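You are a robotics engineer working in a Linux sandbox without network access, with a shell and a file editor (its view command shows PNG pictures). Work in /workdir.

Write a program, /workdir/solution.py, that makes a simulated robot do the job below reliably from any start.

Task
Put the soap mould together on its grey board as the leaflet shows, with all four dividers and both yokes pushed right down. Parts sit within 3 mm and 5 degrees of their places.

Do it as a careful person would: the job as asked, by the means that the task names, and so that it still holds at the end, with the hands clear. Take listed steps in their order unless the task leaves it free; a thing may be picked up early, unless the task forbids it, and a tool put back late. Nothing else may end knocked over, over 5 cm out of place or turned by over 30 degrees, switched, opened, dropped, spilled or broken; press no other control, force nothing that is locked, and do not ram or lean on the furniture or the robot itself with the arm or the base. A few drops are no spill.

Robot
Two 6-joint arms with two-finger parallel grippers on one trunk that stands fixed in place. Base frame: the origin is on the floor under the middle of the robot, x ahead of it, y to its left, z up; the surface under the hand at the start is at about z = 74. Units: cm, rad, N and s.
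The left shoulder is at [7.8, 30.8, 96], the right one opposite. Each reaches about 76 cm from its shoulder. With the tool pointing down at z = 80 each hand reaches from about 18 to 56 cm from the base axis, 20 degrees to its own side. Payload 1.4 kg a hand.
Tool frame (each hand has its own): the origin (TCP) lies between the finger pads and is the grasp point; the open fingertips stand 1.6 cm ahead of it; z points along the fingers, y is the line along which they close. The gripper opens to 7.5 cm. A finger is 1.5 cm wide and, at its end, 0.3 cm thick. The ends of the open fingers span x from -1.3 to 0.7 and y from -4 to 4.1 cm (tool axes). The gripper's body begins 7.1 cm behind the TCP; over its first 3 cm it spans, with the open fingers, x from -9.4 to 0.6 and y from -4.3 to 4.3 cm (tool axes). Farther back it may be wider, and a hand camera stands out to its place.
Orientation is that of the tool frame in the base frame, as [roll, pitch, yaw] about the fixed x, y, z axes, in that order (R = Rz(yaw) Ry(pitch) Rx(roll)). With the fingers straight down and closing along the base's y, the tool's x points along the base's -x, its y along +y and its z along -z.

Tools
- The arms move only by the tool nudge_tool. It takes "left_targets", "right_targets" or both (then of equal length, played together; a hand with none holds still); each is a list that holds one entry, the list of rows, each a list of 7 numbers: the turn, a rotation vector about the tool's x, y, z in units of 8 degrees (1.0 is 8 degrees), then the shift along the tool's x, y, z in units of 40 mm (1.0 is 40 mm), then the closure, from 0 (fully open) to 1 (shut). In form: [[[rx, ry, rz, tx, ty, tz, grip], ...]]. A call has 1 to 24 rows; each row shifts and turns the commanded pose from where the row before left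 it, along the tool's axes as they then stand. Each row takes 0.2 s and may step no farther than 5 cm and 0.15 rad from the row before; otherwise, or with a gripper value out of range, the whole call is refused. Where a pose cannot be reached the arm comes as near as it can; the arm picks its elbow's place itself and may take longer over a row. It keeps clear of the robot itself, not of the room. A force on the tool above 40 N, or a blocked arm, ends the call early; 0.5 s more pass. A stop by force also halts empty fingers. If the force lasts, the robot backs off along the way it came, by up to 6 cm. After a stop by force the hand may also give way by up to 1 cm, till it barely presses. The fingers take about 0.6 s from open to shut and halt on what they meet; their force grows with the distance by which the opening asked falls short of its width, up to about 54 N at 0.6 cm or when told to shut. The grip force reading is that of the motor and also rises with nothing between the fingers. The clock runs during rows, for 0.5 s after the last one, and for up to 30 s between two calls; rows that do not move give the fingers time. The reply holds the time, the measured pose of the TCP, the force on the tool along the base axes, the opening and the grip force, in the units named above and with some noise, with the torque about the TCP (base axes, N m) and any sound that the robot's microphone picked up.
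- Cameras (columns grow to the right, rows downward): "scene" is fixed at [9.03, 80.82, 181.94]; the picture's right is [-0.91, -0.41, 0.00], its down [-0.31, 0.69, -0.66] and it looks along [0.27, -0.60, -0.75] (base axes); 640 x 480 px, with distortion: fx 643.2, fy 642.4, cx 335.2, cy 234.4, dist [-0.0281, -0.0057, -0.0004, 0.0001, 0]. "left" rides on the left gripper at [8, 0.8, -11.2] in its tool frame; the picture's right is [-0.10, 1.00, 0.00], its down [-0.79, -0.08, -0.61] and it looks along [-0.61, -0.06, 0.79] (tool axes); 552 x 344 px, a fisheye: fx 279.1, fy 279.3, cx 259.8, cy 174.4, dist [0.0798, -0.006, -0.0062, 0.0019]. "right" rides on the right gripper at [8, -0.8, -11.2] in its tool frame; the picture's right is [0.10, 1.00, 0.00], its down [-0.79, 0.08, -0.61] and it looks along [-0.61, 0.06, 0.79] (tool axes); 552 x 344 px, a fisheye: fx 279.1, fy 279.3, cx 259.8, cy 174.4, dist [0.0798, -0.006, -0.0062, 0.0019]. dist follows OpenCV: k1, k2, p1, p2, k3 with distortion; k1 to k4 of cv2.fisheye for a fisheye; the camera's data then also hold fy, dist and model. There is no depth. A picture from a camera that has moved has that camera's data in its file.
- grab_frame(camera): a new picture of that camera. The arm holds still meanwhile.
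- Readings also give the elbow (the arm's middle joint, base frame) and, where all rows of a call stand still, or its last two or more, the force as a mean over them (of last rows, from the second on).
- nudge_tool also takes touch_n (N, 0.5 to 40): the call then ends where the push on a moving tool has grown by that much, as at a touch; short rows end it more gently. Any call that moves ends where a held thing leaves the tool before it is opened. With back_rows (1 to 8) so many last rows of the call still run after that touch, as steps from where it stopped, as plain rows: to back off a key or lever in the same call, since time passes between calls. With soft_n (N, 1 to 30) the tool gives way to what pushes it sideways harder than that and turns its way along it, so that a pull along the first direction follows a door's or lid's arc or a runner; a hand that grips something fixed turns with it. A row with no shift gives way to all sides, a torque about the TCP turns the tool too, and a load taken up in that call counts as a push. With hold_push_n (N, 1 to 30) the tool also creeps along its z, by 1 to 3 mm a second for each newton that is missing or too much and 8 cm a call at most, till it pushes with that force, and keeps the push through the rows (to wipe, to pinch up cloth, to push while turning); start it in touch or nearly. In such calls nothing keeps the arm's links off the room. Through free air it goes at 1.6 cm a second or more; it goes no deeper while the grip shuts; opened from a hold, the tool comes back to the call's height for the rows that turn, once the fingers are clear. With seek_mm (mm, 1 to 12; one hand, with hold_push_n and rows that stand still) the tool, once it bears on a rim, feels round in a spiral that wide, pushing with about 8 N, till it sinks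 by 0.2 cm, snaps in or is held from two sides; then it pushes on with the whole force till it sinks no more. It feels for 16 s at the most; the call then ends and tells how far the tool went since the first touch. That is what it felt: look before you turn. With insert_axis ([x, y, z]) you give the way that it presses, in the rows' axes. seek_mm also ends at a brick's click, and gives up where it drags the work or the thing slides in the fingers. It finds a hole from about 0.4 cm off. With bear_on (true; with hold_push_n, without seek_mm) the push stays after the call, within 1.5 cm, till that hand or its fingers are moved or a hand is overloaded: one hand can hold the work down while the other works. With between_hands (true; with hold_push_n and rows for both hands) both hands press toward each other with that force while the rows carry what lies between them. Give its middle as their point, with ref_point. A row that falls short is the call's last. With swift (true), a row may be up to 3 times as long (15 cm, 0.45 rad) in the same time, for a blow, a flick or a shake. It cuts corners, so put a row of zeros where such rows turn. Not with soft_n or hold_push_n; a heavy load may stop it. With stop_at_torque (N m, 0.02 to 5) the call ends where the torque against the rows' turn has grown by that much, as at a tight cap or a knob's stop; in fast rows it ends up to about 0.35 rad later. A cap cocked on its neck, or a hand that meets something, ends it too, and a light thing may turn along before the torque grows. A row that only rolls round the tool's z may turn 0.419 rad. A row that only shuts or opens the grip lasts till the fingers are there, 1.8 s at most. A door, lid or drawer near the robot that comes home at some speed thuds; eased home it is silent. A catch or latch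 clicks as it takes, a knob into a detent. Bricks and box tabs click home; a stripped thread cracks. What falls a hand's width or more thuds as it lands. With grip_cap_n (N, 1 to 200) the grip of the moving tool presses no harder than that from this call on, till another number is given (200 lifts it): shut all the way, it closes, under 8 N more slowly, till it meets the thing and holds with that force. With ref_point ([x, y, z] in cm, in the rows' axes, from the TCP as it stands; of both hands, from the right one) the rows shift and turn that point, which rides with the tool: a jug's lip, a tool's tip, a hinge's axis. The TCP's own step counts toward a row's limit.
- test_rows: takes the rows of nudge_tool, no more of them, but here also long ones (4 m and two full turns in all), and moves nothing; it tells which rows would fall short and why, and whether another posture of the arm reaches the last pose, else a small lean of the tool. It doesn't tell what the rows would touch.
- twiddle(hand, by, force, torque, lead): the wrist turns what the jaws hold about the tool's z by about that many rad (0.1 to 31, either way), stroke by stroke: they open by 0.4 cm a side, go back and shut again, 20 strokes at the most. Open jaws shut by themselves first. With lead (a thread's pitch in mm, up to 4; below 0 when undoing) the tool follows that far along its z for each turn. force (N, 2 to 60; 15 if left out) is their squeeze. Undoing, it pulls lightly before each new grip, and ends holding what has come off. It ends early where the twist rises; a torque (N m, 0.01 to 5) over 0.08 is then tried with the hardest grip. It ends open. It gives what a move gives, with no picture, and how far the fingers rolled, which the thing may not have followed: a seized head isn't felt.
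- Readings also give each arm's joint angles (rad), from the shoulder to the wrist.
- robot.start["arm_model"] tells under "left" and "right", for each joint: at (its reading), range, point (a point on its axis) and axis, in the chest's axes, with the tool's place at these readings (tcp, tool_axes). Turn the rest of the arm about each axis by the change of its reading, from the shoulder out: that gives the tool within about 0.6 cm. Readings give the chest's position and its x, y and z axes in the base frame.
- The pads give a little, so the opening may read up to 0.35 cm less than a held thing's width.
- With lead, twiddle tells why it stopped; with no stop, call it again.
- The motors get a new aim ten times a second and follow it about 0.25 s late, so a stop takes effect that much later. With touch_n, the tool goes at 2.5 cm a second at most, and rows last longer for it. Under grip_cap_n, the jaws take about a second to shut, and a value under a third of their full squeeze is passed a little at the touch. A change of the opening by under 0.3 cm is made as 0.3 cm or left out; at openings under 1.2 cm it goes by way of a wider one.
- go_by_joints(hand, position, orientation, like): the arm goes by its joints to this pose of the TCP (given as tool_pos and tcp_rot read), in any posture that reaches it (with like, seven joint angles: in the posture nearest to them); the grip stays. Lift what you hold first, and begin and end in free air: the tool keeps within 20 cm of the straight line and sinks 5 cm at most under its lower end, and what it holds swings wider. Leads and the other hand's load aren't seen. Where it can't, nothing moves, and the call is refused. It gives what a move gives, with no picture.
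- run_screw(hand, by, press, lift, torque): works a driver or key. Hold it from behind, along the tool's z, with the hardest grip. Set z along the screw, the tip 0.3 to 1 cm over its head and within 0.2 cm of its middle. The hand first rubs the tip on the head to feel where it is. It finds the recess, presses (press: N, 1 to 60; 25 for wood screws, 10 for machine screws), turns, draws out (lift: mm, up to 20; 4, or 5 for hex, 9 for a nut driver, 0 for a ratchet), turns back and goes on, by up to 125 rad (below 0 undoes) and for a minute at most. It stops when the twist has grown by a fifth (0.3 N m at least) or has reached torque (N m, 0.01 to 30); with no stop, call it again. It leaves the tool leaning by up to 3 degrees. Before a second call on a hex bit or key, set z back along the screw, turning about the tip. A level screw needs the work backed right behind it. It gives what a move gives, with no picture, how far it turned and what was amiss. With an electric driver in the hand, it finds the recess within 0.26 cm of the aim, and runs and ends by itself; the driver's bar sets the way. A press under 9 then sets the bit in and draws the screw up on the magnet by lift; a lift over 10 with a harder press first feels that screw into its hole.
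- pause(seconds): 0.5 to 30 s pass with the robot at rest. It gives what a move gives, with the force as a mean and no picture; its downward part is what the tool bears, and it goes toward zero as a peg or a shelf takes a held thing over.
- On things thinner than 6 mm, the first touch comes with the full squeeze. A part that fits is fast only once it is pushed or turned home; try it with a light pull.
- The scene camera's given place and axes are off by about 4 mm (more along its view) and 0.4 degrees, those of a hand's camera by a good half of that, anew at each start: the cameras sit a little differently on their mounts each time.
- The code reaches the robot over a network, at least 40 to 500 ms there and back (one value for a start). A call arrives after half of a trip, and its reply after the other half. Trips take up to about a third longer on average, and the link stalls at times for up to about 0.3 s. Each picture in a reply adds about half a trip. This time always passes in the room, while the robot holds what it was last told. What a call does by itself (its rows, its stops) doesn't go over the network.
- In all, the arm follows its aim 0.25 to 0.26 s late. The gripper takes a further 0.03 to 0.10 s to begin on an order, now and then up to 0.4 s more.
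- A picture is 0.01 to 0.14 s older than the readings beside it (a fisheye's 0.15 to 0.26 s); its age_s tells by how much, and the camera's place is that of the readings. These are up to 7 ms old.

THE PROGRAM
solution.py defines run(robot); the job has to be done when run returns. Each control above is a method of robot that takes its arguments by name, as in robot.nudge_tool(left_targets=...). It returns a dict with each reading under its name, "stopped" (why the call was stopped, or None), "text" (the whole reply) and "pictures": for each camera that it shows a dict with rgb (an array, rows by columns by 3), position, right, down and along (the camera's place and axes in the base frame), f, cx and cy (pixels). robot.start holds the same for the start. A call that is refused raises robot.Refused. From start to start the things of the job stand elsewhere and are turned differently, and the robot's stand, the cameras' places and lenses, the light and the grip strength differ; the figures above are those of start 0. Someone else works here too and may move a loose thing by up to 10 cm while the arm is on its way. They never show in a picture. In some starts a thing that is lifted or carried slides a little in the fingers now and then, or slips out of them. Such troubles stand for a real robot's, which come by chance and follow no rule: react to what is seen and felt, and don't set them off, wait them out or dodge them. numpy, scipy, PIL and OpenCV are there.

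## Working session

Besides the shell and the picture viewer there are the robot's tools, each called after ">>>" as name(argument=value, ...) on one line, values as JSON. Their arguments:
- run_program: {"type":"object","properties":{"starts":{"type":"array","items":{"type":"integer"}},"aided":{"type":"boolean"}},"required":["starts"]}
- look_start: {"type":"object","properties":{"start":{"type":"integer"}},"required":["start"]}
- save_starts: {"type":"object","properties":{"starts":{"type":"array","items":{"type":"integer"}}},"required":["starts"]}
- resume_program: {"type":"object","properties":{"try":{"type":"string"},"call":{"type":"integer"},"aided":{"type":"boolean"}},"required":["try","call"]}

Start 0 reads:
t: 0.0
left_tool_pos: [28.9, 42.01, 96.13]
left_tcp_rot: [3.129, -0.01, -3.137]
left_ft_force: [1.0, 0.1, 0.0]
left_torque: [0.01, 0.02, -0.02]
left_gripper_width: 7.5
left_grip_force: 0.0
left_joint angles: [-0.407, 0.106, 0.0, 1.789, 1.25, 1.587, -0.403]
left_elbow: [10.42, 31.91, 122.22]
right_tool_pos: [33.46, -19.99, 96.43]
right_tcp_rot: [-3.142, -0.026, -3.138]
right_ft_force: [-0.5, 0.4, 0.2]
right_torque: [0.0, -0.02, 0.02]
right_gripper_width: 7.5
right_grip_force: 0.0
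right_joint angles: [0.3, 0.26, 0.0, 1.597, 1.309, 1.564, 0.298]
right_elbow: [14.37, -27.4, 121.49]
chest position: [0.0, -0.0, 96.0]
chest axes: [[1.0, 0.0, 0.0], [0.0, 1.0, 0.0], [0.0, 0.0, 1.0]]
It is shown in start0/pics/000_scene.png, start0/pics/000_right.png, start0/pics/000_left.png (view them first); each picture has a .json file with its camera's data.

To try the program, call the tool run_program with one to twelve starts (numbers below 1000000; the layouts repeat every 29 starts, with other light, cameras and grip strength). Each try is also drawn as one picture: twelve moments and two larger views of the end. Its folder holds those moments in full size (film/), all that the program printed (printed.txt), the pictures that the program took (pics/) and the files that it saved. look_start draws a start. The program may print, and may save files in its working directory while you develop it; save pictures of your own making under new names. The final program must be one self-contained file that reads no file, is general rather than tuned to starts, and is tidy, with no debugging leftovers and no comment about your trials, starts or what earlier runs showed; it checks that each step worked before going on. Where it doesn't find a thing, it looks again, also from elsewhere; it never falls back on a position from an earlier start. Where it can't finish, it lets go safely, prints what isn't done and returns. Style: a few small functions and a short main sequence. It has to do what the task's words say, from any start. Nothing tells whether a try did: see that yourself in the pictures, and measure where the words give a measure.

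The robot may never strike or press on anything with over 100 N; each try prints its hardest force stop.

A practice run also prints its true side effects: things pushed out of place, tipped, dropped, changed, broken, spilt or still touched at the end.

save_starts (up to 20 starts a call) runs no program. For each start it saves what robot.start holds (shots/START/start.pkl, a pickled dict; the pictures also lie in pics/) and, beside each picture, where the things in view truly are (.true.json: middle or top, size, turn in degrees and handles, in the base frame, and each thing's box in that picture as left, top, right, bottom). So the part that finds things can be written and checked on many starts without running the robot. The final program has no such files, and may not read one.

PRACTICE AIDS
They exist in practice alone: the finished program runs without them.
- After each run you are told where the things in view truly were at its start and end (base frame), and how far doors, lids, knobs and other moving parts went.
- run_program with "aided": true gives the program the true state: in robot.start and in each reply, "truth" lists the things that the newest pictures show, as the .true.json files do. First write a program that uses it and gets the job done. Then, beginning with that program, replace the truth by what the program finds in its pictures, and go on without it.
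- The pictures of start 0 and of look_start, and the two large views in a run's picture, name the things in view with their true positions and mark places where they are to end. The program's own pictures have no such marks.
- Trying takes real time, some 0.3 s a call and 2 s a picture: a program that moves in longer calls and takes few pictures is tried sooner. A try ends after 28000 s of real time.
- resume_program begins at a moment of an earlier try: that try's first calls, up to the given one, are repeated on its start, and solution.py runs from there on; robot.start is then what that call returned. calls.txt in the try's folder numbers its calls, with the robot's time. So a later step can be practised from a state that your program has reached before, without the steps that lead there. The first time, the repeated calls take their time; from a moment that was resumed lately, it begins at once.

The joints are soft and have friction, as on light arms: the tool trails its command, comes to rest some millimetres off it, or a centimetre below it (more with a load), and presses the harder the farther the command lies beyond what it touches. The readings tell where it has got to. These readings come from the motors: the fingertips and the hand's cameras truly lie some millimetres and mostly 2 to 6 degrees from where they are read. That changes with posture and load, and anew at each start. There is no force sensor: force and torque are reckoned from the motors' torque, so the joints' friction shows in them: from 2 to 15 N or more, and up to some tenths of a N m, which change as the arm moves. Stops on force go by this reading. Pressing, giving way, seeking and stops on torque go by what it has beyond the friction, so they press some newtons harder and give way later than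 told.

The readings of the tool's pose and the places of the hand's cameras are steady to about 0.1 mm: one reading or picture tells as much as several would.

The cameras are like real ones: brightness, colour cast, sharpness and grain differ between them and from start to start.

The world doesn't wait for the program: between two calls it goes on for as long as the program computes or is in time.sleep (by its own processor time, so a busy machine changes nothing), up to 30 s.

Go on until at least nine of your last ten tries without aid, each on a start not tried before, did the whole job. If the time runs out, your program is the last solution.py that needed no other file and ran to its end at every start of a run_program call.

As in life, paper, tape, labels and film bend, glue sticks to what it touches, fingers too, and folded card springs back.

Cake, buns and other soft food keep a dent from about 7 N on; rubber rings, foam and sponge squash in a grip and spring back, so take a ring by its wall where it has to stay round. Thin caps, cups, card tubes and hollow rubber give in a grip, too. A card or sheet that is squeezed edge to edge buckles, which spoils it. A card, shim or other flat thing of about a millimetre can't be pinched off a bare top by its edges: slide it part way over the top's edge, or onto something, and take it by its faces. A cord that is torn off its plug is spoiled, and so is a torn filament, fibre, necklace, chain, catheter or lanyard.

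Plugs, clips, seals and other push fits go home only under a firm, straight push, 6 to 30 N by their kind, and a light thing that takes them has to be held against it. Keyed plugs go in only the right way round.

```bash
cd /workdir; ls -laR . | head -50; cat start0/pics/*.json; nproc; python3 -c "import cv2, scipy, numpy; print(cv2.__version__, scipy.__version__, numpy.__version__)"
```

```text
.:
total 16
drwxr-xr-x  4 agent agent 4096 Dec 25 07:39 .
drwxr-xr-x 22 root  root  4096 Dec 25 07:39 ..
drwxr-xr-x  2 agent agent 4096 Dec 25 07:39 pics
drwxr-xr-x  3 agent agent 4096 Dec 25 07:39 start0

./pics:
total 8
drwxr-xr-x 2 agent agent 4096 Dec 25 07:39 .
drwxr-xr-x 4 agent agent 4096 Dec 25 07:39 ..

./start0:
total 12
drwxr-xr-x 3 agent agent 4096 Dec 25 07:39 .
drwxr-xr-x 4 agent agent 4096 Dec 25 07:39 ..
drwxr-xr-x 2 agent agent 4096 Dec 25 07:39 pics

./start0/pics:
total 1008
drwxr-xr-x 2 agent agent   4096 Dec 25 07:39 .
drwxr-xr-x 3 agent agent   4096 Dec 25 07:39 ..
-rw-r--r-- 1 agent agent    271 Jan  1  1970 000_left.json
-rw-r--r-- 1 agent agent 280706 Jan  1  1970 000_left.png
-rw-r--r-- 1 agent agent    273 Jan  1  1970 000_right.json
-rw-r--r-- 1 agent agent 265871 Jan  1  1970 000_right.png
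-rw-r--r-- 1 agent agent    274 Jan  1  1970 000_scene.json
-rw-r--r-- 1 agent agent 462262 Jan  1  1970 000_scene.png
{"position": [21.01, 42.58, 107.3], "right": [0.0927, 0.9957, 0.0099], "down": [0.7938, -0.0799, 0.6029], "along": [0.6012, -0.048, -0.7978], "f": 279.1, "cx": 259.8, "cy": 174.4, "fy": 279.3, "dist": [0.0798, -0.006, -0.0062, 0.0019], "model": "fisheye", "age_s": 0.184}{"position": [25.88, -20.78, 107.77], "right": [-0.1009, 0.9948, 0.0017], "down": [0.8022, 0.0804, 0.5916], "along": [0.5885, 0.0611, -0.8062], "f": 279.1, "cx": 259.8, "cy": 174.4, "fy": 279.3, "dist": [0.0798, -0.006, -0.0062, 0.0019], "model": "fisheye", "age_s": 0.229}{"position": [9.03, 80.82, 181.94], "right": [-0.9139, -0.406, 0.0], "down": [-0.3062, 0.6893, -0.6566], "along": [0.2666, -0.6001, -0.7542], "f": 643.2, "cx": 335.2, "cy": 234.4, "fy": 642.4, "dist": [-0.0281, -0.0057, -0.0004, 0.0001, 0], "model": "radial", "age_s": 0.04}2
4.12.0 1.16.1 2.3.5
```

View /workdir/start0/pics/000_scene.png

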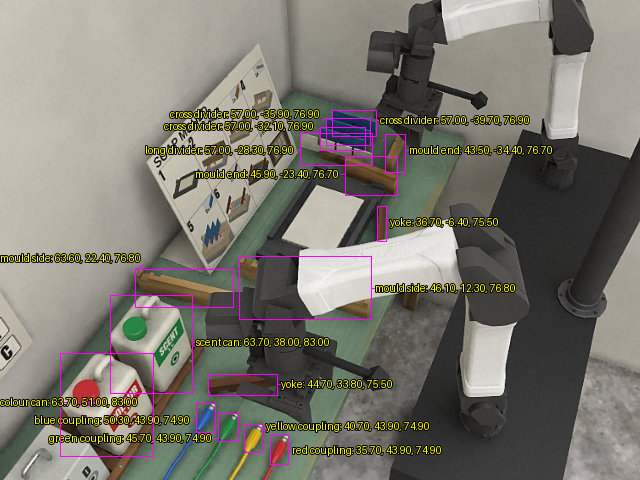

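View /workdir/start0/pics/000_right.png

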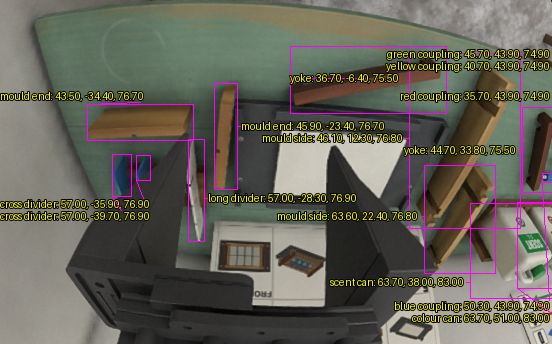

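View /workdir/start0/pics/000_left.png

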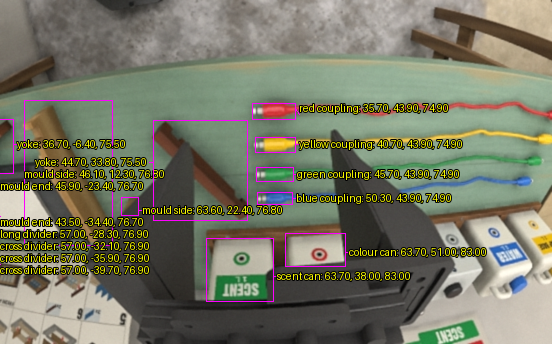

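>>> save_starts(starts=[0,1,2,3,4,5,6,7,8,9,10,11,12,13,14])

```text
shots/0: start.pkl, pics/000_scene.true.json, pics/000_right.true.json, pics/000_left.true.json
shots/1: start.pkl, pics/000_scene.true.json, pics/000_right.true.json, pics/000_left.true.json
shots/2: start.pkl, pics/000_scene.true.json, pics/000_right.true.json, pics/000_left.true.json
shots/3: start.pkl, pics/000_scene.true.json, pics/000_right.true.json, pics/000_left.true.json
shots/4: start.pkl, pics/000_scene.true.json, pics/000_right.true.json, pics/000_left.true.json
shots/5: start.pkl, pics/000_scene.true.json, pics/000_right.true.json, pics/000_left.true.json
shots/6: start.pkl, pics/000_scene.true.json, pics/000_right.true.json, pics/000_left.true.json
shots/7: start.pkl, pics/000_scene.true.json, pics/000_right.true.json, pics/000_left.true.json
shots/8: start.pkl, pics/000_scene.true.json, pics/000_right.true.json, pics/000_left.true.json
shots/9: start.pkl, pics/000_scene.true.json, pics/000_right.true.json, pics/000_left.true.json
shots/10: start.pkl, pics/000_scene.true.json, pics/000_right.true.json, pics/000_left.true.json
shots/11: start.pkl, pics/000_scene.true.json, pics/000_right.true.json, pics/000_left.true.json
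shots/12: start.pkl, pics/000_scene.true.json, pics/000_right.true.json, pics/000_left.true.json
shots/13: start.pkl, pics/000_scene.true.json, pics/000_right.true.json, pics/000_left.true.json
shots/14: start.pkl, pics/000_scene.true.json, pics/000_right.true.json, pics/000_left.true.json
```

>>> look_start(start=1)

```text
t: 0.0
left_tool_pos: [29.26, 41.48, 100.32]
left_tcp_rot: [3.124, -0.014, -3.138]
left_ft_force: [0.3, 0.5, -0.3]
left_torque: [0.02, -0.01, -0.01]
left_gripper_width: 7.5
left_grip_force: 0.1
left_joint angles: [-0.382, 0.112, 0.0, 1.618, 1.417, 1.592, -0.379]
left_elbow: [10.6, 31.78, 122.18]
right_tool_pos: [31.77, -23.5, 96.37]
right_tcp_rot: [3.128, 0.01, -3.14]
right_ft_force: [0.2, 0.2, -0.5]
right_torque: [0.02, 0.04, 0.03]
right_gripper_width: 7.5
right_grip_force: 0.0
right_joint angles: [0.206, 0.127, 0.0, 1.752, 1.248, 1.559, 0.204]
right_elbow: [11.29, -28.89, 122.21]
chest position: [-0.01, 0.01, 95.99]
chest axes: [[1.0, 0.0, 0.0], [0.0, 1.0, 0.0], [0.0, 0.0, 1.0]]
pictures: runs/002_start1/pics/000_scene.png, runs/002_start1/pics/000_right.png, runs/002_start1/pics/000_left.png
```

```bash
cd /workdir; ls shots/0 shots/0/pics; cat shots/0/pics/000_scene.true.json; echo; python3 -c "
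import pickle
d=pickle.load(open('shots/0/start.pkl','rb'))
for k,v in d.items():
    if k!='pictures': print(k,':',v)
for k,v in d['pictures'].items():
    print(k,{a:b for a,b in v.items() if a!='rgb'})
"
```

```text
shots/0:
pics
start.pkl

shots/0/pics:
000_left.json
000_left.png
000_left.true.json
000_right.json
000_right.png
000_right.true.json
000_scene.json
000_scene.png
000_scene.true.json
{"time_s": 0.0, "things": [{"name": "mould side", "centre": [46.1, 12.3, 76.8], "size": [28.0, 1.6, 5.5], "yaw": 2.0, "tilt": 0, "foot_top_z": [74.0, 79.5], "box": [239, 256, 371, 319]}, {"name": "mould end", "centre": [45.9, -23.4, 76.7], "size": [1.4, 13.1, 5.5], "yaw": 84.0, "tilt": 0, "foot_top_z": [74.0, 79.5], "box": [345, 156, 397, 195]}, {"name": "yoke", "centre": [44.7, 33.8, 75.5], "size": [1.6, 18.4, 3.0], "yaw": -57.0, "tilt": 0, "foot_top_z": [74.0, 77.0], "box": [208, 374, 277, 395]}, {"name": "mould side", "centre": [63.6, 22.4, 76.8], "size": [28.0, 1.6, 5.5], "yaw": 8.0, "tilt": 0, "foot_top_z": [74.0, 79.5], "box": [135, 269, 233, 307]}, {"name": "mould end", "centre": [43.5, -34.4, 76.7], "size": [1.4, 13.1, 5.5], "yaw": -176.0, "tilt": 0, "foot_top_z": [74.0, 79.5], "box": [385, 134, 405, 172]}, {"name": "yoke", "centre": [36.7, -6.4, 75.5], "size": [1.6, 18.4, 3.0], "yaw": 19.0, "tilt": 0, "foot_top_z": [74.0, 77.0], "box": [377, 206, 386, 241]}, {"name": "long divider", "centre": [57.0, -28.3, 76.9], "size": [18.8, 0.4, 4.5], "yaw": 0.0, "tilt": 0, "foot_top_z": [74.6, 79.1], "box": [300, 133, 372, 165]}, {"name": "cross divider", "centre": [57.0, -32.1, 76.9], "size": [0.4, 11.9, 4.5], "yaw": -90.0, "tilt": 0, "foot_top_z": [74.6, 79.1], "box": [320, 127, 365, 150]}, {"name": "cross divider", "centre": [57.0, -35.9, 76.9], "size": [0.4, 11.9, 4.5], "yaw":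 -90.0, "tilt": 0, "foot_top_z": [74.6, 79.1], "box": [326, 118, 370, 145]}, {"name": "cross divider", "centre": [57.0, -39.7, 76.9], "size": [0.4, 11.9, 4.5], "yaw": -90.0, "tilt": 0, "foot_top_z": [74.6, 79.1], "box": [332, 110, 376, 136]}, {"name": "red coupling", "centre": [35.7, 43.9, 74.9], "size": [1.8, 1.8, 5.3], "yaw": 180.0, "tilt": 90, "foot_top_z": [73.8, 75.9], "box": [270, 435, 288, 464]}, {"name": "yellow coupling", "centre": [40.7, 43.9, 74.9], "size": [1.8, 1.8, 5.3], "yaw": 180.0, "tilt": 90, "foot_top_z": [73.8, 75.9], "box": [244, 424, 262, 452]}, {"name": "green coupling", "centre": [45.7, 43.9, 74.9], "size": [1.8, 1.8, 5.3], "yaw": 180.0, "tilt": 90, "foot_top_z": [73.8, 75.9], "box": [218, 413, 238, 441]}, {"name": "blue coupling", "centre": [50.3, 43.9, 74.9], "size": [1.8, 1.8, 5.3], "yaw": -180.0, "tilt": 90, "foot_top_z": [73.8, 75.9], "box": [196, 403, 215, 432]}, {"name": "scent can", "centre": [63.7, 38.0, 83.0], "size": [10.4, 8.5, 18.1], "yaw": -90.0, "tilt": 0, "foot_top_z": [74.0, 92.1], "box": [110, 295, 192, 393]}, {"name": "colour can", "centre": [63.7, 51.0, 83.0], "size": [10.4, 8.5, 18.1], "yaw": -90.0, "tilt": 0, "foot_top_z": [74.0, 92.1], "box": [60, 353, 153, 456]}]}
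stopped : None
text : t: 0.0
left_tool_pos: [28.9, 42.01, 96.13]
left_tcp_rot: [3.129, -0.01, -3.137]
left_ft_force: [1.0, 0.1, 0.0]
left_torque: [0.01, 0.02, -0.02]
left_gripper_width: 7.5
left_grip_force: 0.0
left_joint angles: [-0.407, 0.106, 0.0, 1.789, 1.25, 1.587, -0.403]
left_elbow: [10.42, 31.91, 122.22]
right_tool_pos: [33.46, -19.99, 96.43]
right_tcp_rot: [-3.142, -0.026, -3.138]
right_ft_force: [-0.5, 0.4, 0.2]
right_torque: [0.0, -0.02, 0.02]
right_gripper_width: 7.5
right_grip_force: 0.0
right_joint angles: [0.3, 0.26, 0.0, 1.597, 1.309, 1.564, 0.298]
right_elbow: [14.37, -27.4, 121.49]
chest position: [0.0, -0.0, 96.0]
chest axes: [[1.0, 0.0, 0.0], [0.0, 1.0, 0.0], [0.0, 0.0, 1.0]]
t : 0.0
left_tool_pos : [28.9, 42.01, 96.13]
left_tcp_rot : [3.129, -0.01, -3.137]
left_ft_force : [1.0, 0.1, 0.0]
left_torque : [0.01, 0.02, -0.02]
left_gripper_width : 7.5
left_grip_force : 0.0
left_joint angles : [-0.407, 0.106, 0.0, 1.789, 1.25, 1.587, -0.403]
left_elbow : [10.42, 31.91, 122.22]
right_tool_pos : [33.46, -19.99, 96.43]
right_tcp_rot : [-3.142, -0.026, -3.138]
right_ft_force : [-0.5, 0.4, 0.2]
right_torque : [0.0, -0.02, 0.02]
right_gripper_width : 7.5
right_grip_force : 0.0
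right_joint angles : [0.3, 0.26, 0.0, 1.597, 1.309, 1.564, 0.298]
right_elbow : [14.37, -27.4, 121.49]
chest position : [0.0, -0.0, 96.0]
chest axes : [[1.0, 0.0, 0.0], [0.0, 1.0, 0.0], [0.0, 0.0, 1.0]]
arm_model : {'left': {'at': [-0.40684, 0.10716, 0.0, 1.78931, 1.25018, 1.58633, -0.4023], 'range': [[-2.58309, 3.01942], [-1.53589, 2.05949], [0.0, 0.0], [0.03491, 3.05433], [-1.53589, 1.53589], [0.03491, 3.10669], [-2.05949, 2.05949]], 'point': [[6.0, 30.0, -4.09], [7.84, 30.79, 0.0], [7.84, 30.79, 0.0], [10.43, 31.91, 26.25], [33.51, 41.85, 24.09], [37.1, 43.4, 16.67], [33.44, 41.88, 13.16]], 'axis': [[0.0, 0.0, -1.0], [-0.3957, 0.9184, 0.0], [0.0, 0.0, 0.0], [-0.3957, 0.9184, 0.0], [-0.3957, 0.9184, 0.0], [0.9184, 0.3957, -0.0051], [0.0108, -0.0123, 0.9999]], 'slides': [False, False, False, False, False, False, False], 'tcp': [28.9, 42.02, 0.11], 'tool_axes': [[-0.9999, -0.0045, 0.0107], [-0.0044, 0.9999, 0.0123], [-0.0108, 0.0123, -0.9999]]}, 'right': {'at': [0.30072, 0.25988, 0.0, 1.59733, 1.30865, 1.56294, 0.29775], 'range': [[-2.58309, 3.01942], [-1.53589, 2.05949], [0.0, 0.0], [0.03491, 3.05433], [-1.53589, 1.53589], [0.03491, 3.10669], [-2.05949, 2.05949]], 'point': [[6.0, -30.0, -4.09], [7.91, -29.41, 0.0], [7.91, -29.41, 0.0], [14.39, -27.4, 25.51], [38.45, -19.93, 24.35], [42.05, -18.82, 16.86], [38.19, -19.98, 13.42]], 'axis': [[0.0, 0.0, 1.0], [-0.2963, 0.9551, 0.0], [0.0, 0.0, 0.0], [-0.2963, 0.9551, 0.0], [-0.2963, 0.9551, 0.0], [-0.9548, -0.2962, 0.0243], [-0.0255, 0.0002, -0.9997]], 'slides': [False, False, False, False, False, False, False], 'tcp': [33.46, -19.99, 0.44], 'tool_axes': [[-0.9997, -0.003, 0.0255], [-0.003, 1.0, 0.0003], [-0.0255, 0.0002, -0.9997]]}}
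scene {'position': array([  9.03,  80.82, 181.94]), 'right': array([-0.9139, -0.406 ,  0.    ]), 'down': array([-0.3062,  0.6893, -0.6566]), 'along': array([ 0.2666, -0.6001, -0.7542]), 'f': 643.2, 'cx': 335.2, 'cy': 234.4, 'fy': 642.4, 'dist': array([-0.0281, -0.0057, -0.0004,  0.0001,  0.    ]), 'model': 'radial', 'age_s': 0.04}
right {'position': array([ 25.88, -20.78, 107.77]), 'right': array([-0.1009,  0.9948,  0.0017]), 'down': array([0.8022, 0.0804, 0.5916]), 'along': array([ 0.5885,  0.0611, -0.8062]), 'f': 279.1, 'cx': 259.8, 'cy': 174.4, 'fy': 279.3, 'dist': array([ 0.0798, -0.006 , -0.0062,  0.0019]), 'model': 'fisheye', 'age_s': 0.229}
left {'position': array([ 21.01,  42.58, 107.3 ]), 'right': array([0.0927, 0.9957, 0.0099]), 'down': array([ 0.7938, -0.0799,  0.6029]), 'along': array([ 0.6012, -0.048 , -0.7978]), 'f': 279.1, 'cx': 259.8, 'cy': 174.4, 'fy': 279.3, 'dist': array([ 0.0798, -0.006 , -0.0062,  0.0019]), 'model': 'fisheye', 'age_s': 0.184}
```

View /workdir/runs/002_start1/pics/000_scene.png

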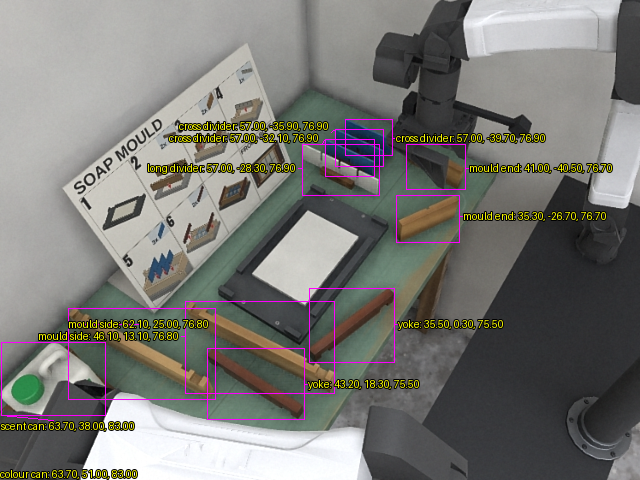

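```bash
cd /workdir; mkdir -p tmp; python3 -c "
import cv2, numpy as np
for s in [1]:
    im=cv2.imread(f'shots/{s}/pics/000_scene.png')
    cv2.imwrite('tmp/a.png',cv2.resize(im[20:440,40:500],None,fx=3,fy=3,interpolation=cv2.INTER_CUBIC))
ims=[cv2.imread(f'shots/{s}/pics/000_scene.png') for s in range(2,11)]
cv2.imwrite('tmp/b.png',np.vstack([np.hstack(ims[i*3:i*3+3]) for i in range(3)]))
"
python3 - <<'E'
import json,glob
for s in range(15):
    T={}
    for c in ['scene','left','right']:
        for t in json.load(open(f'/workdir/shots/{s}/pics/000_{c}.true.json'))['things']:
            T[(t['name'],tuple(t['centre']))]=t
    print(s)
    for k,t in sorted(T.items()):
        if 'coupling' in k[0] or 'can' in k[0]: continue
        print('   ',t['name'],t['centre'],t['size'],t['yaw'],{a:b for a,b in t.items() if a not in ('name','centre','size','yaw','box','tilt','foot_top_z')})
E
```

```text
0
    cross divider [57.0, -39.7, 76.9] [0.4, 11.9, 4.5] -90.0 {}
    cross divider [57.0, -35.9, 76.9] [0.4, 11.9, 4.5] -90.0 {}
    cross divider [57.0, -32.1, 76.9] [0.4, 11.9, 4.5] -90.0 {}
    long divider [57.0, -28.3, 76.9] [18.8, 0.4, 4.5] 0.0 {}
    mould end [43.5, -34.4, 76.7] [1.4, 13.1, 5.5] -176.0 {}
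    mould end [45.9, -23.4, 76.7] [1.4, 13.1, 5.5] 84.0 {}
    mould side [46.1, 12.3, 76.8] [28.0, 1.6, 5.5] 2.0 {}
    mould side [63.6, 22.4, 76.8] [28.0, 1.6, 5.5] 8.0 {}
    yoke [36.7, -6.4, 75.5] [1.6, 18.4, 3.0] 19.0 {}
    yoke [44.7, 33.8, 75.5] [1.6, 18.4, 3.0] -57.0 {}
1
    cross divider [57.0, -39.7, 76.9] [0.4, 11.9, 4.5] -90.0 {}
    cross divider [57.0, -35.9, 76.9] [0.4, 11.9, 4.5] -90.0 {}
    cross divider [57.0, -32.1, 76.9] [0.4, 11.9, 4.5] -90.0 {}
    long divider [57.0, -28.3, 76.9] [18.8, 0.4, 4.5] 0.0 {}
    mould end [35.3, -26.7, 76.7] [1.4, 13.1, 5.5] 152.0 {}
    mould end [41.0, -40.5, 76.7] [1.4, 13.1, 5.5] 84.0 {}
    mould side [46.1, 13.1, 76.8] [28.0, 1.6, 5.5] 6.0 {}
    mould side [62.1, 25.0, 76.8] [28.0, 1.6, 5.5] 6.0 {}
    yoke [35.5, 0.3, 75.5] [1.6, 18.4, 3.0] -16.0 {}
    yoke [43.2, 18.3, 75.5] [1.6, 18.4, 3.0] -89.0 {}
2
    cross divider [52.0, -34.7, 76.9] [0.4, 11.9, 4.5] -90.0 {}
    cross divider [52.0, -30.9, 76.9] [0.4, 11.9, 4.5] -90.0 {}
    cross divider [52.0, -27.1, 76.9] [0.4, 11.9, 4.5] -90.0 {}
    leaflet [67.6, 0.0, 88.7] [42.0, 12.6, 29.3] -90.0 {}
    long divider [52.0, -23.3, 76.9] [18.8, 0.4, 4.5] 0.0 {}
    mould end [31.0, -30.7, 76.7] [1.4, 13.1, 5.5] -164.0 {}
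    mould end [38.2, -34.5, 76.7] [1.4, 13.1, 5.5] 13.0 {}
    mould side [42.2, 19.6, 76.8] [28.0, 1.6, 5.5] -160.0 {}
    mould side [46.6, 33.4, 76.8] [28.0, 1.6, 5.5] -7.0 {}
    yoke [32.8, -1.7, 75.5] [1.6, 18.4, 3.0] 0.0 {}
    yoke [44.5, 28.5, 75.5] [1.6, 18.4, 3.0] -90.0 {}
3
    cross divider [47.0, -39.7, 76.9] [0.4, 11.9, 4.5] -90.0 {}
    cross divider [47.0, -35.9, 76.9] [0.4, 11.9, 4.5] -90.0 {}
    cross divider [47.0, -32.1, 76.9] [0.4, 11.9, 4.5] -90.0 {}
    leaflet [62.6, -5.0, 88.7] [42.0, 12.6, 29.3] -90.0 {}
    long divider [47.0, -28.3, 76.9] [18.8, 0.4, 4.5] 0.0 {}
    mould end [24.0, -38.6, 76.7] [1.4, 13.1, 5.5] -159.0 {}
    mould end [34.2, -34.9, 76.7] [1.4, 13.1, 5.5] -11.0 {}
    mould side [37.7, 14.3, 76.8] [28.0, 1.6, 5.5] -2.0 {}
    mould side [40.5, 18.5, 76.8] [28.0, 1.6, 5.5] 180.0 {}
    yoke [27.2, -14.7, 75.5] [1.6, 18.4, 3.0] 7.0 {}
    yoke [44.7, 32.0, 75.5] [1.6, 18.4, 3.0] 176.0 {}
4
    cross divider [57.0, -39.7, 76.9] [0.4, 11.9, 4.5] -90.0 {}
    cross divider [57.0, -35.9, 76.9] [0.4, 11.9, 4.5] -90.0 {}
    cross divider [57.0, -32.1, 76.9] [0.4, 11.9, 4.5] -90.0 {}
    leaflet [72.7, -3.5, 88.7] [42.0, 12.6, 29.3] -90.0 {}
    long divider [57.0, -28.3, 76.9] [18.8, 0.4, 4.5] 0.0 {}
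    mould end [37.4, -38.0, 76.7] [1.4, 13.1, 5.5] 8.0 {}
    mould end [60.3, -46.2, 76.7] [1.4, 13.1, 5.5] -98.0 {}
    mould side [46.2, 12.8, 76.8] [28.0, 1.6, 5.5] -2.0 {}
    mould side [48.2, 18.1, 76.8] [28.0, 1.6, 5.5] 176.0 {}
    yoke [35.4, -0.8, 75.5] [1.6, 18.4, 3.0] 9.0 {}
    yoke [42.1, 30.1, 75.5] [1.6, 18.4, 3.0] -47.0 {}
5
    cross divider [57.0, -39.7, 76.9] [0.4, 11.9, 4.5] -90.0 {}
    cross divider [57.0, -35.9, 76.9] [0.4, 11.9, 4.5] -90.0 {}
    cross divider [57.0, -32.1, 76.9] [0.4, 11.9, 4.5] -90.0 {}
    long divider [57.0, -28.3, 76.9] [18.8, 0.4, 4.5] 0.0 {}
    mould end [35.1, -32.9, 76.7] [1.4, 13.1, 5.5] -177.0 {}
    mould end [43.2, -28.8, 76.7] [1.4, 13.1, 5.5] 171.0 {}
    mould side [45.3, 13.2, 76.8] [28.0, 1.6, 5.5] 8.0 {}
    mould side [50.5, 18.5, 76.8] [28.0, 1.6, 5.5] 180.0 {}
    yoke [35.3, -14.9, 75.5] [1.6, 18.4, 3.0] -152.0 {}
    yoke [48.2, 25.8, 75.5] [1.6, 18.4, 3.0] -86.0 {}
6
    cross divider [19.3, -61.3, 76.9] [0.4, 11.9, 4.5] -135.0 {}
    cross divider [22.0, -58.6, 76.9] [0.4, 11.9, 4.5] -135.0 {}
    cross divider [24.7, -55.9, 76.9] [0.4, 11.9, 4.5] -135.0 {}
    leaflet [54.9, -48.3, 88.7] [42.0, 12.6, 29.3] -136.0 {}
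    long divider [27.4, -53.3, 76.9] [18.8, 0.4, 4.5] -45.0 {}
    mould end [9.3, -48.3, 76.7] [1.4, 13.1, 5.5] 60.0 {}
    mould end [11.5, -61.2, 76.7] [1.4, 13.1, 5.5] -142.0 {}
    mould side [52.3, -17.3, 76.8] [28.0, 1.6, 5.5] -44.0 {}
    mould side [55.9, -15.6, 76.8] [28.0, 1.6, 5.5] 135.0 {}
    yoke [32.9, -15.7, 75.5] [1.6, 18.4, 3.0] 148.0 {}
    yoke [67.2, -11.0, 75.5] [1.6, 18.4, 3.0] -36.0 {}
7
    cross divider [52.0, -34.7, 76.9] [0.4, 11.9, 4.5] -90.0 {}
    cross divider [52.0, -30.9, 76.9] [0.4, 11.9, 4.5] -90.0 {}
    cross divider [52.0, -27.1, 76.9] [0.4, 11.9, 4.5] -90.0 {}
    long divider [52.0, -23.3, 76.9] [18.8, 0.4, 4.5] 0.0 {}
    mould end [35.3, -31.9, 76.7] [1.4, 13.1, 5.5] -3.0 {}
    mould end [41.8, -35.0, 76.7] [1.4, 13.1, 5.5] 1.0 {}
    mould side [43.5, 16.5, 76.8] [28.0, 1.6, 5.5] 10.0 {}
    mould side [52.5, 29.7, 76.8] [28.0, 1.6, 5.5] 8.0 {}
    yoke [30.6, -12.6, 75.5] [1.6, 18.4, 3.0] -21.0 {}
    yoke [41.5, 38.7, 75.5] [1.6, 18.4, 3.0] -95.0 {}
8
    cross divider [52.0, -34.7, 76.9] [0.4, 11.9, 4.5] -90.0 {}
    cross divider [52.0, -30.9, 76.9] [0.4, 11.9, 4.5] -90.0 {}
    cross divider [52.0, -27.1, 76.9] [0.4, 11.9, 4.5] -90.0 {}
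    leaflet [67.6, 0.0, 88.7] [42.0, 12.6, 29.3] -90.0 {}
    long divider [52.0, -23.3, 76.9] [18.8, 0.4, 4.5] 0.0 {}
    mould end [30.0, -25.8, 76.7] [1.4, 13.1, 5.5] -152.0 {}
    mould end [42.8, -31.8, 76.7] [1.4, 13.1, 5.5] 9.0 {}
    mould side [41.3, 17.6, 76.8] [28.0, 1.6, 5.5] 0.0 {}
    mould side [47.1, 23.7, 76.8] [28.0, 1.6, 5.5] -180.0 {}
    yoke [32.3, 1.6, 75.5] [1.6, 18.4, 3.0] 174.0 {}
    yoke [36.9, 30.8, 75.5] [1.6, 18.4, 3.0] 101.0 {}
9
    cross divider [52.0, -34.7, 76.9] [0.4, 11.9, 4.5] -90.0 {}
    cross divider [52.0, -30.9, 76.9] [0.4, 11.9, 4.5] -90.0 {}
    cross divider [52.0, -27.1, 76.9] [0.4, 11.9, 4.5] -90.0 {}
    leaflet [67.7, 0.4, 88.7] [42.0, 12.6, 29.3] -89.0 {}
    long divider [52.0, -23.3, 76.9] [18.8, 0.4, 4.5] 0.0 {}
    mould end [34.1, -27.5, 76.7] [1.4, 13.1, 5.5] 151.0 {}
    mould end [56.2, -40.5, 76.7] [1.4, 13.1, 5.5] 87.0 {}
    mould side [43.6, 18.1, 76.8] [28.0, 1.6, 5.5] -4.0 {}
    mould side [44.4, 22.6, 76.8] [28.0, 1.6, 5.5] 180.0 {}
    yoke [30.7, -1.1, 75.5] [1.6, 18.4, 3.0] 14.0 {}
    yoke [37.9, 32.5, 75.5] [1.6, 18.4, 3.0] 89.0 {}
10
    cross divider [52.0, -34.7, 76.9] [0.4, 11.9, 4.5] -90.0 {}
    cross divider [52.0, -30.9, 76.9] [0.4, 11.9, 4.5] -90.0 {}
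    cross divider [52.0, -27.1, 76.9] [0.4, 11.9, 4.5] -90.0 {}
    leaflet [67.6, 0.0, 88.7] [42.0, 12.6, 29.3] -90.0 {}
    long divider [52.0, -23.3, 76.9] [18.8, 0.4, 4.5] 0.0 {}
    mould end [32.6, -35.6, 76.7] [1.4, 13.1, 5.5] 4.0 {}
    mould end [56.0, -40.0, 76.7] [1.4, 13.1, 5.5] -117.0 {}
    mould side [40.6, 19.9, 76.8] [28.0, 1.6, 5.5] 1.0 {}
    mould side [45.4, 24.3, 76.8] [28.0, 1.6, 5.5] -179.0 {}
    yoke [30.9, 4.3, 75.5] [1.6, 18.4, 3.0] -163.0 {}
    yoke [43.6, 31.3, 75.5] [1.6, 18.4, 3.0] -94.0 {}
11
    cross divider [42.0, -34.7, 76.9] [0.4, 11.9, 4.5] -90.0 {}
    cross divider [42.0, -30.9, 76.9] [0.4, 11.9, 4.5] -90.0 {}
    cross divider [42.0, -27.1, 76.9] [0.4, 11.9, 4.5] -90.0 {}
    leaflet [57.6, 0.0, 88.7] [42.0, 12.6, 29.3] -90.0 {}
    long divider [42.0, -23.3, 76.9] [18.8, 0.4, 4.5] 0.0 {}
    mould end [26.2, -33.8, 76.7] [1.4, 13.1, 5.5] -3.0 {}
    mould end [32.5, -34.5, 76.7] [1.4, 13.1, 5.5] -13.0 {}
    mould side [31.0, 25.3, 76.8] [28.0, 1.6, 5.5] 179.0 {}
    mould side [34.4, 16.1, 76.8] [28.0, 1.6, 5.5] 169.0 {}
    yoke [21.0, -5.4, 75.5] [1.6, 18.4, 3.0] -25.0 {}
    yoke [31.4, 35.6, 75.5] [1.6, 18.4, 3.0] -102.0 {}
12
    cross divider [52.0, -34.7, 76.9] [0.4, 11.9, 4.5] -90.0 {}
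    cross divider [52.0, -30.9, 76.9] [0.4, 11.9, 4.5] -90.0 {}
    cross divider [52.0, -27.1, 76.9] [0.4, 11.9, 4.5] -90.0 {}
    leaflet [67.6, 0.0, 88.7] [42.0, 12.6, 29.3] -90.0 {}
    long divider [52.0, -23.3, 76.9] [18.8, 0.4, 4.5] 0.0 {}
    mould end [34.0, -40.8, 76.7] [1.4, 13.1, 5.5] -86.0 {}
    mould end [37.7, -34.9, 76.7] [1.4, 13.1, 5.5] 75.0 {}
    mould side [43.3, 21.9, 76.8] [28.0, 1.6, 5.5] -174.0 {}
    mould side [45.5, 16.6, 76.8] [28.0, 1.6, 5.5] -2.0 {}
    yoke [30.8, 3.3, 75.5] [1.6, 18.4, 3.0] -165.0 {}
    yoke [45.6, 35.5, 75.5] [1.6, 18.4, 3.0] -12.0 {}
13
    cross divider [57.0, -39.7, 76.9] [0.4, 11.9, 4.5] -90.0 {}
    cross divider [57.0, -35.9, 76.9] [0.4, 11.9, 4.5] -90.0 {}
    cross divider [57.0, -32.1, 76.9] [0.4, 11.9, 4.5] -90.0 {}
    long divider [57.0, -28.3, 76.9] [18.8, 0.4, 4.5] 0.0 {}
    mould end [34.7, -27.9, 76.7] [1.4, 13.1, 5.5] 160.0 {}
    mould end [45.8, -39.1, 76.7] [1.4, 13.1, 5.5] 4.0 {}
    mould side [50.3, 14.7, 76.8] [28.0, 1.6, 5.5] -1.0 {}
    mould side [50.5, 18.5, 76.8] [28.0, 1.6, 5.5] 180.0 {}
    yoke [34.6, -8.2, 75.5] [1.6, 18.4, 3.0] -158.0 {}
    yoke [41.5, 30.9, 75.5] [1.6, 18.4, 3.0] -127.0 {}
14
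    cross divider [47.0, -39.7, 76.9] [0.4, 11.9, 4.5] -90.0 {}
    cross divider [47.0, -35.9, 76.9] [0.4, 11.9, 4.5] -90.0 {}
    cross divider [47.0, -32.1, 76.9] [0.4, 11.9, 4.5] -90.0 {}
    leaflet [62.6, -5.0, 88.7] [42.0, 12.6, 29.3] -90.0 {}
    long divider [47.0, -28.3, 76.9] [18.8, 0.4, 4.5] 0.0 {}
    mould end [28.7, -24.7, 76.7] [1.4, 13.1, 5.5] 165.0 {}
    mould end [29.4, -41.1, 76.7] [1.4, 13.1, 5.5] -110.0 {}
    mould side [37.1, 11.9, 76.8] [28.0, 1.6, 5.5] 179.0 {}
    mould side [40.8, 28.1, 76.8] [28.0, 1.6, 5.5] -6.0 {}
    yoke [26.5, -1.8, 75.5] [1.6, 18.4, 3.0] -170.0 {}
    yoke [42.8, 20.3, 75.5] [1.6, 18.4, 3.0] -81.0 {}
```

View /workdir/tmp/a.png

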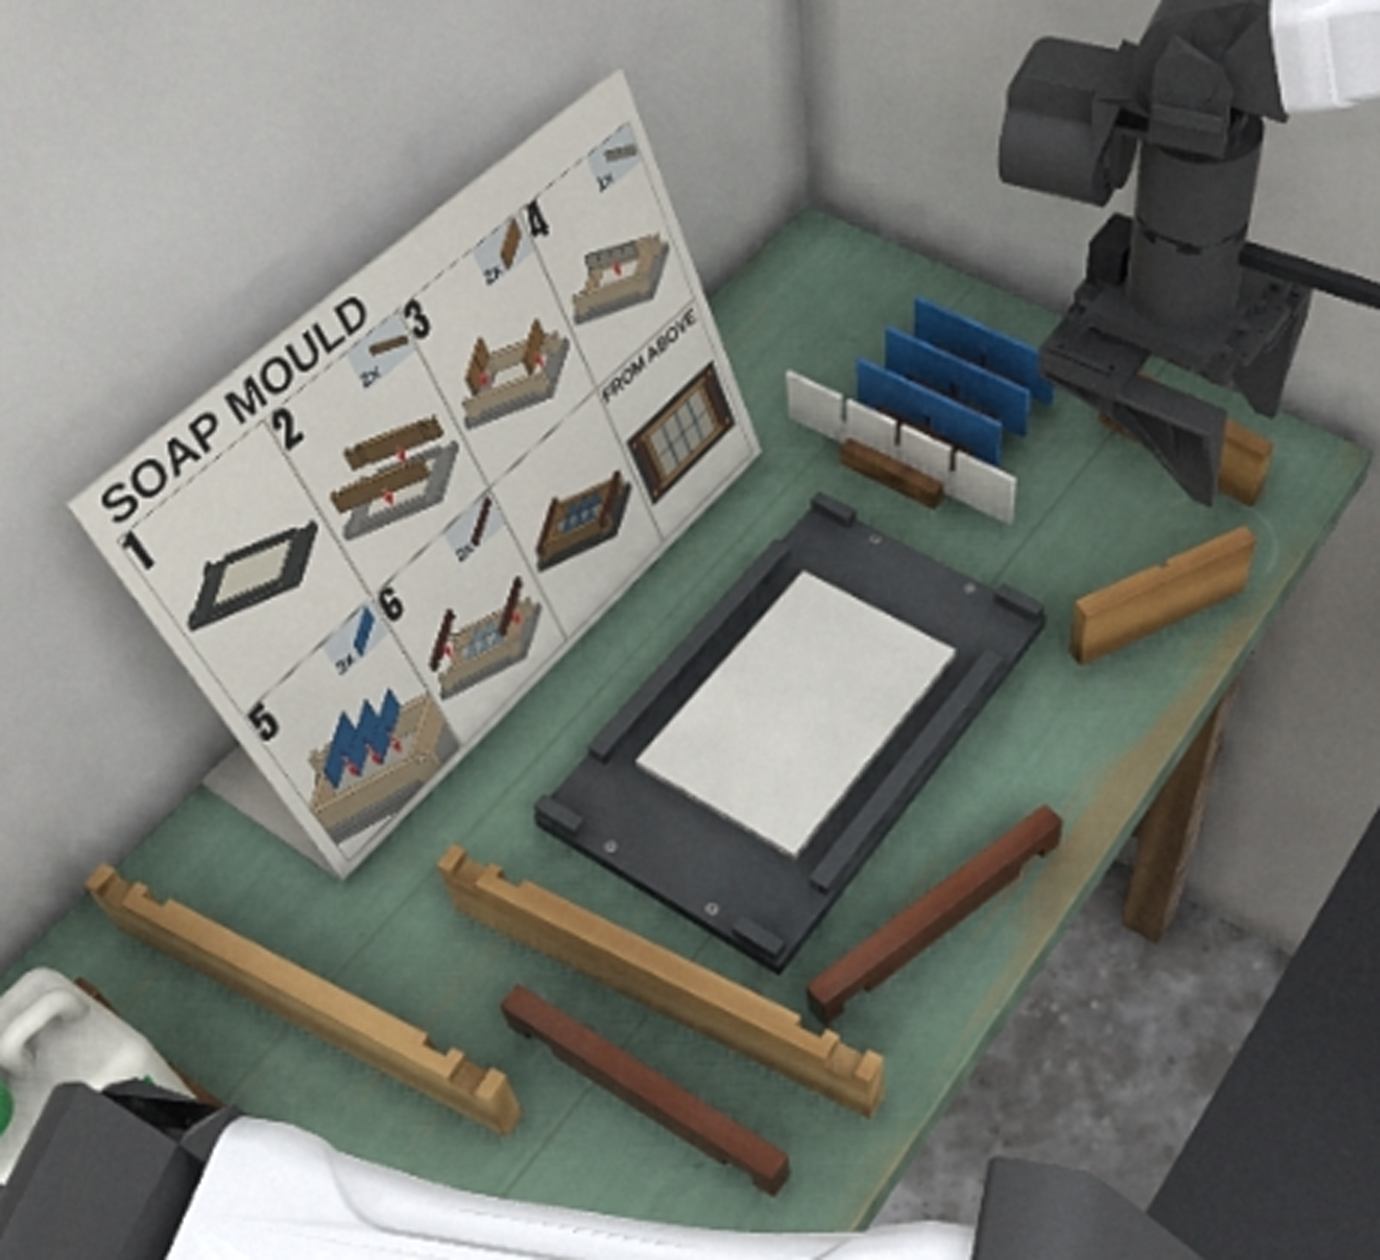

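View /workdir/tmp/b.png

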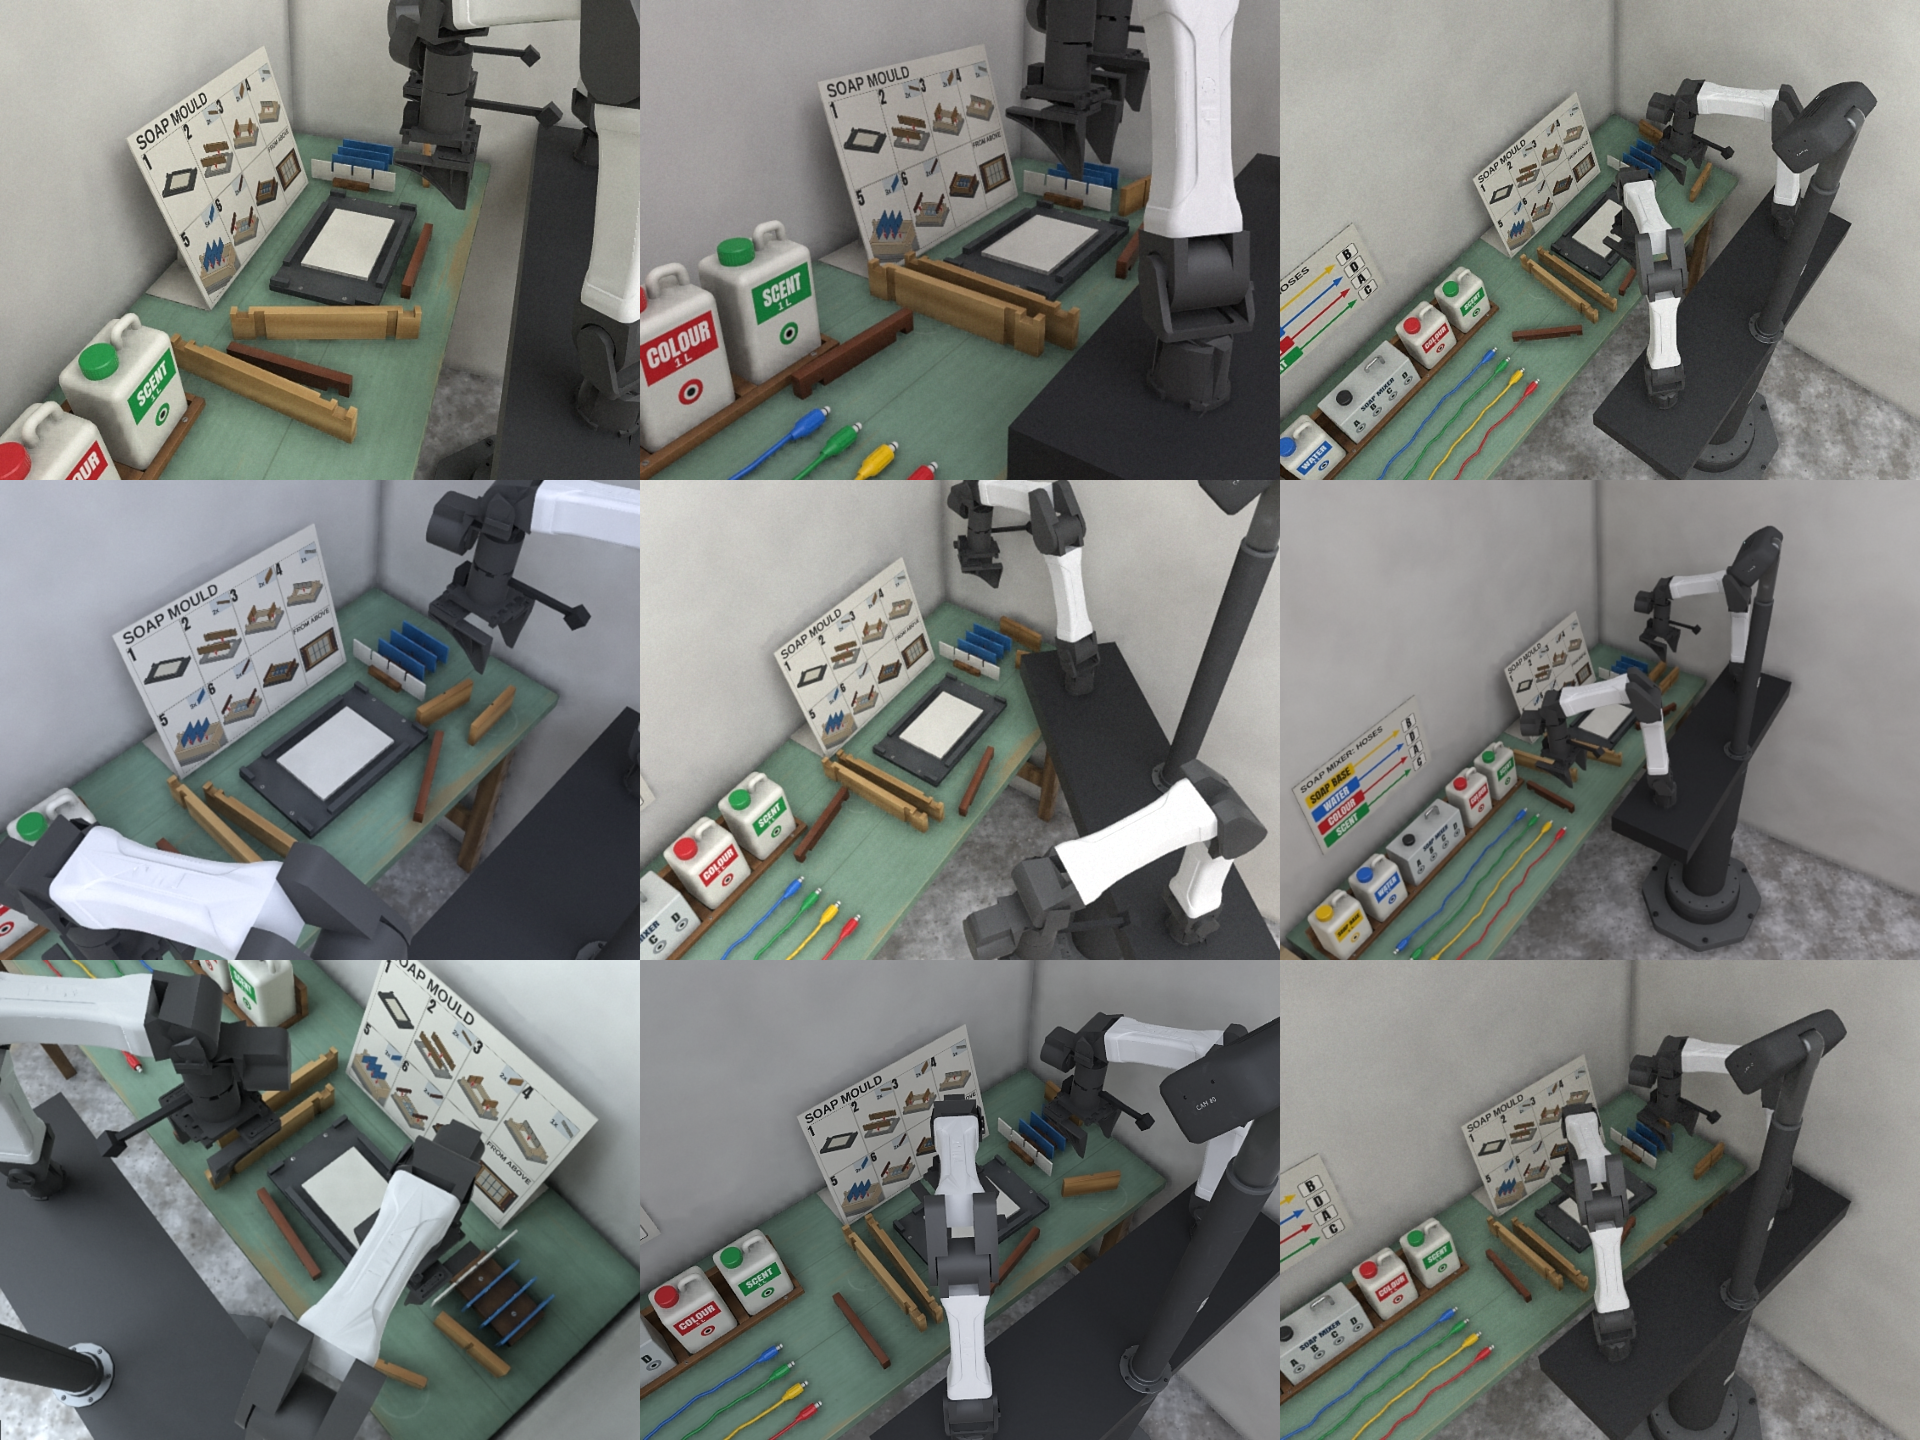

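>>> save_starts(starts=[15,16,17,18,19,20,21,22,23,24,25,26,27,28])

```text
shots/15: start.pkl, pics/000_scene.true.json, pics/000_right.true.json, pics/000_left.true.json
shots/16: start.pkl, pics/000_scene.true.json, pics/000_right.true.json, pics/000_left.true.json
shots/17: start.pkl, pics/000_scene.true.json, pics/000_right.true.json, pics/000_left.true.json
shots/18: start.pkl, pics/000_scene.true.json, pics/000_right.true.json, pics/000_left.true.json
shots/19: start.pkl, pics/000_scene.true.json, pics/000_right.true.json, pics/000_left.true.json
shots/20: start.pkl, pics/000_scene.true.json, pics/000_right.true.json, pics/000_left.true.json
shots/21: start.pkl, pics/000_scene.true.json, pics/000_right.true.json, pics/000_left.true.json
shots/22: start.pkl, pics/000_scene.true.json, pics/000_right.true.json, pics/000_left.true.json
shots/23: start.pkl, pics/000_scene.true.json, pics/000_right.true.json, pics/000_left.true.json
shots/24: start.pkl, pics/000_scene.true.json, pics/000_right.true.json, pics/000_left.true.json
shots/25: start.pkl, pics/000_scene.true.json, pics/000_right.true.json, pics/000_left.true.json
shots/26: start.pkl, pics/000_scene.true.json, pics/000_right.true.json, pics/000_left.true.json
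shots/27: start.pkl, pics/000_scene.true.json, pics/000_right.true.json, pics/000_left.true.json
shots/28: start.pkl, pics/000_scene.true.json, pics/000_right.true.json, pics/000_left.true.json
```

```bash
cd /workdir; cat > solution.py <<'E'
import numpy as np, cv2, time, pickle
from scipy.spatial.transform import Rotation as Rot

def pose(r, h):
    return np.array(r[h+'_tool_pos'], float), Rot.from_euler('xyz', r[h+'_tcp_rot']).as_matrix()

def down(yaw, pitch=0):
    return (Rot.from_euler('z', yaw, degrees=True)*Rot.from_euler('y', pitch, degrees=True)).as_matrix() @ np.diag([-1., 1, -1])

def rows(p0, R0, p1, R1, g, step=3., turn=.12):
    rv = Rot.from_matrix(R0.T @ R1).as_rotvec()
    n = max(1, int(np.ceil(max(np.linalg.norm(p1-p0)/step, np.linalg.norm(rv)/turn))))
    out = []
    R = R0
    for i in range(n):
        d = R.T @ (p1-p0)/n
        out.append([*(rv/n/np.radians(8)), *(d/4), g])
        R = R @ Rot.from_rotvec(rv/n).as_matrix()
    return [[float(v) for v in r] for r in out]

def run(robot):
    r = robot.start
    h = 'right'
    p, R = pose(r, h)
    def go(p1, R1):
        nonlocal p, R
        p1 = np.array(p1, float)
        t0 = time.time()
        r = robot.nudge_tool(**{h+'_targets': [rows(p, R, p1, R1, 0)]})
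        p, R = p1, R1
        q, Q = pose(r, h)
        print('cmd', p1, 'got', q, 'rot err', np.degrees(Rot.from_matrix(Q @ R1.T).as_rotvec()).round(2), r['t'], r['stopped'], list(r['pictures']), time.time()-t0)
        return r
    r = go([35, -10, 100], down(0))
    print(r['text'])
    print({k: type(v) for k, v in r.items()})
    r = go([48, -12, 92], down(0, -35))
    r = robot.grab_frame(camera='right')
    print(r['text'])
    r = go([50, -12, 98], down(0, -35))
    r = go([50, 0, 98], down(0, -35))
    r = go([50, 0, 90], down(0, -35))
    r = go([50, -14, 88], down(0, -35))
    r = go([45, -5, 88], down(0, 15))
    r = go([45, -5, 86], down(80, 0))
    r = go([45, -22, 88], down(0, 0))
    r = go([50, -28, 86], down(-80, 0))
E
```

```text
(no output)
```

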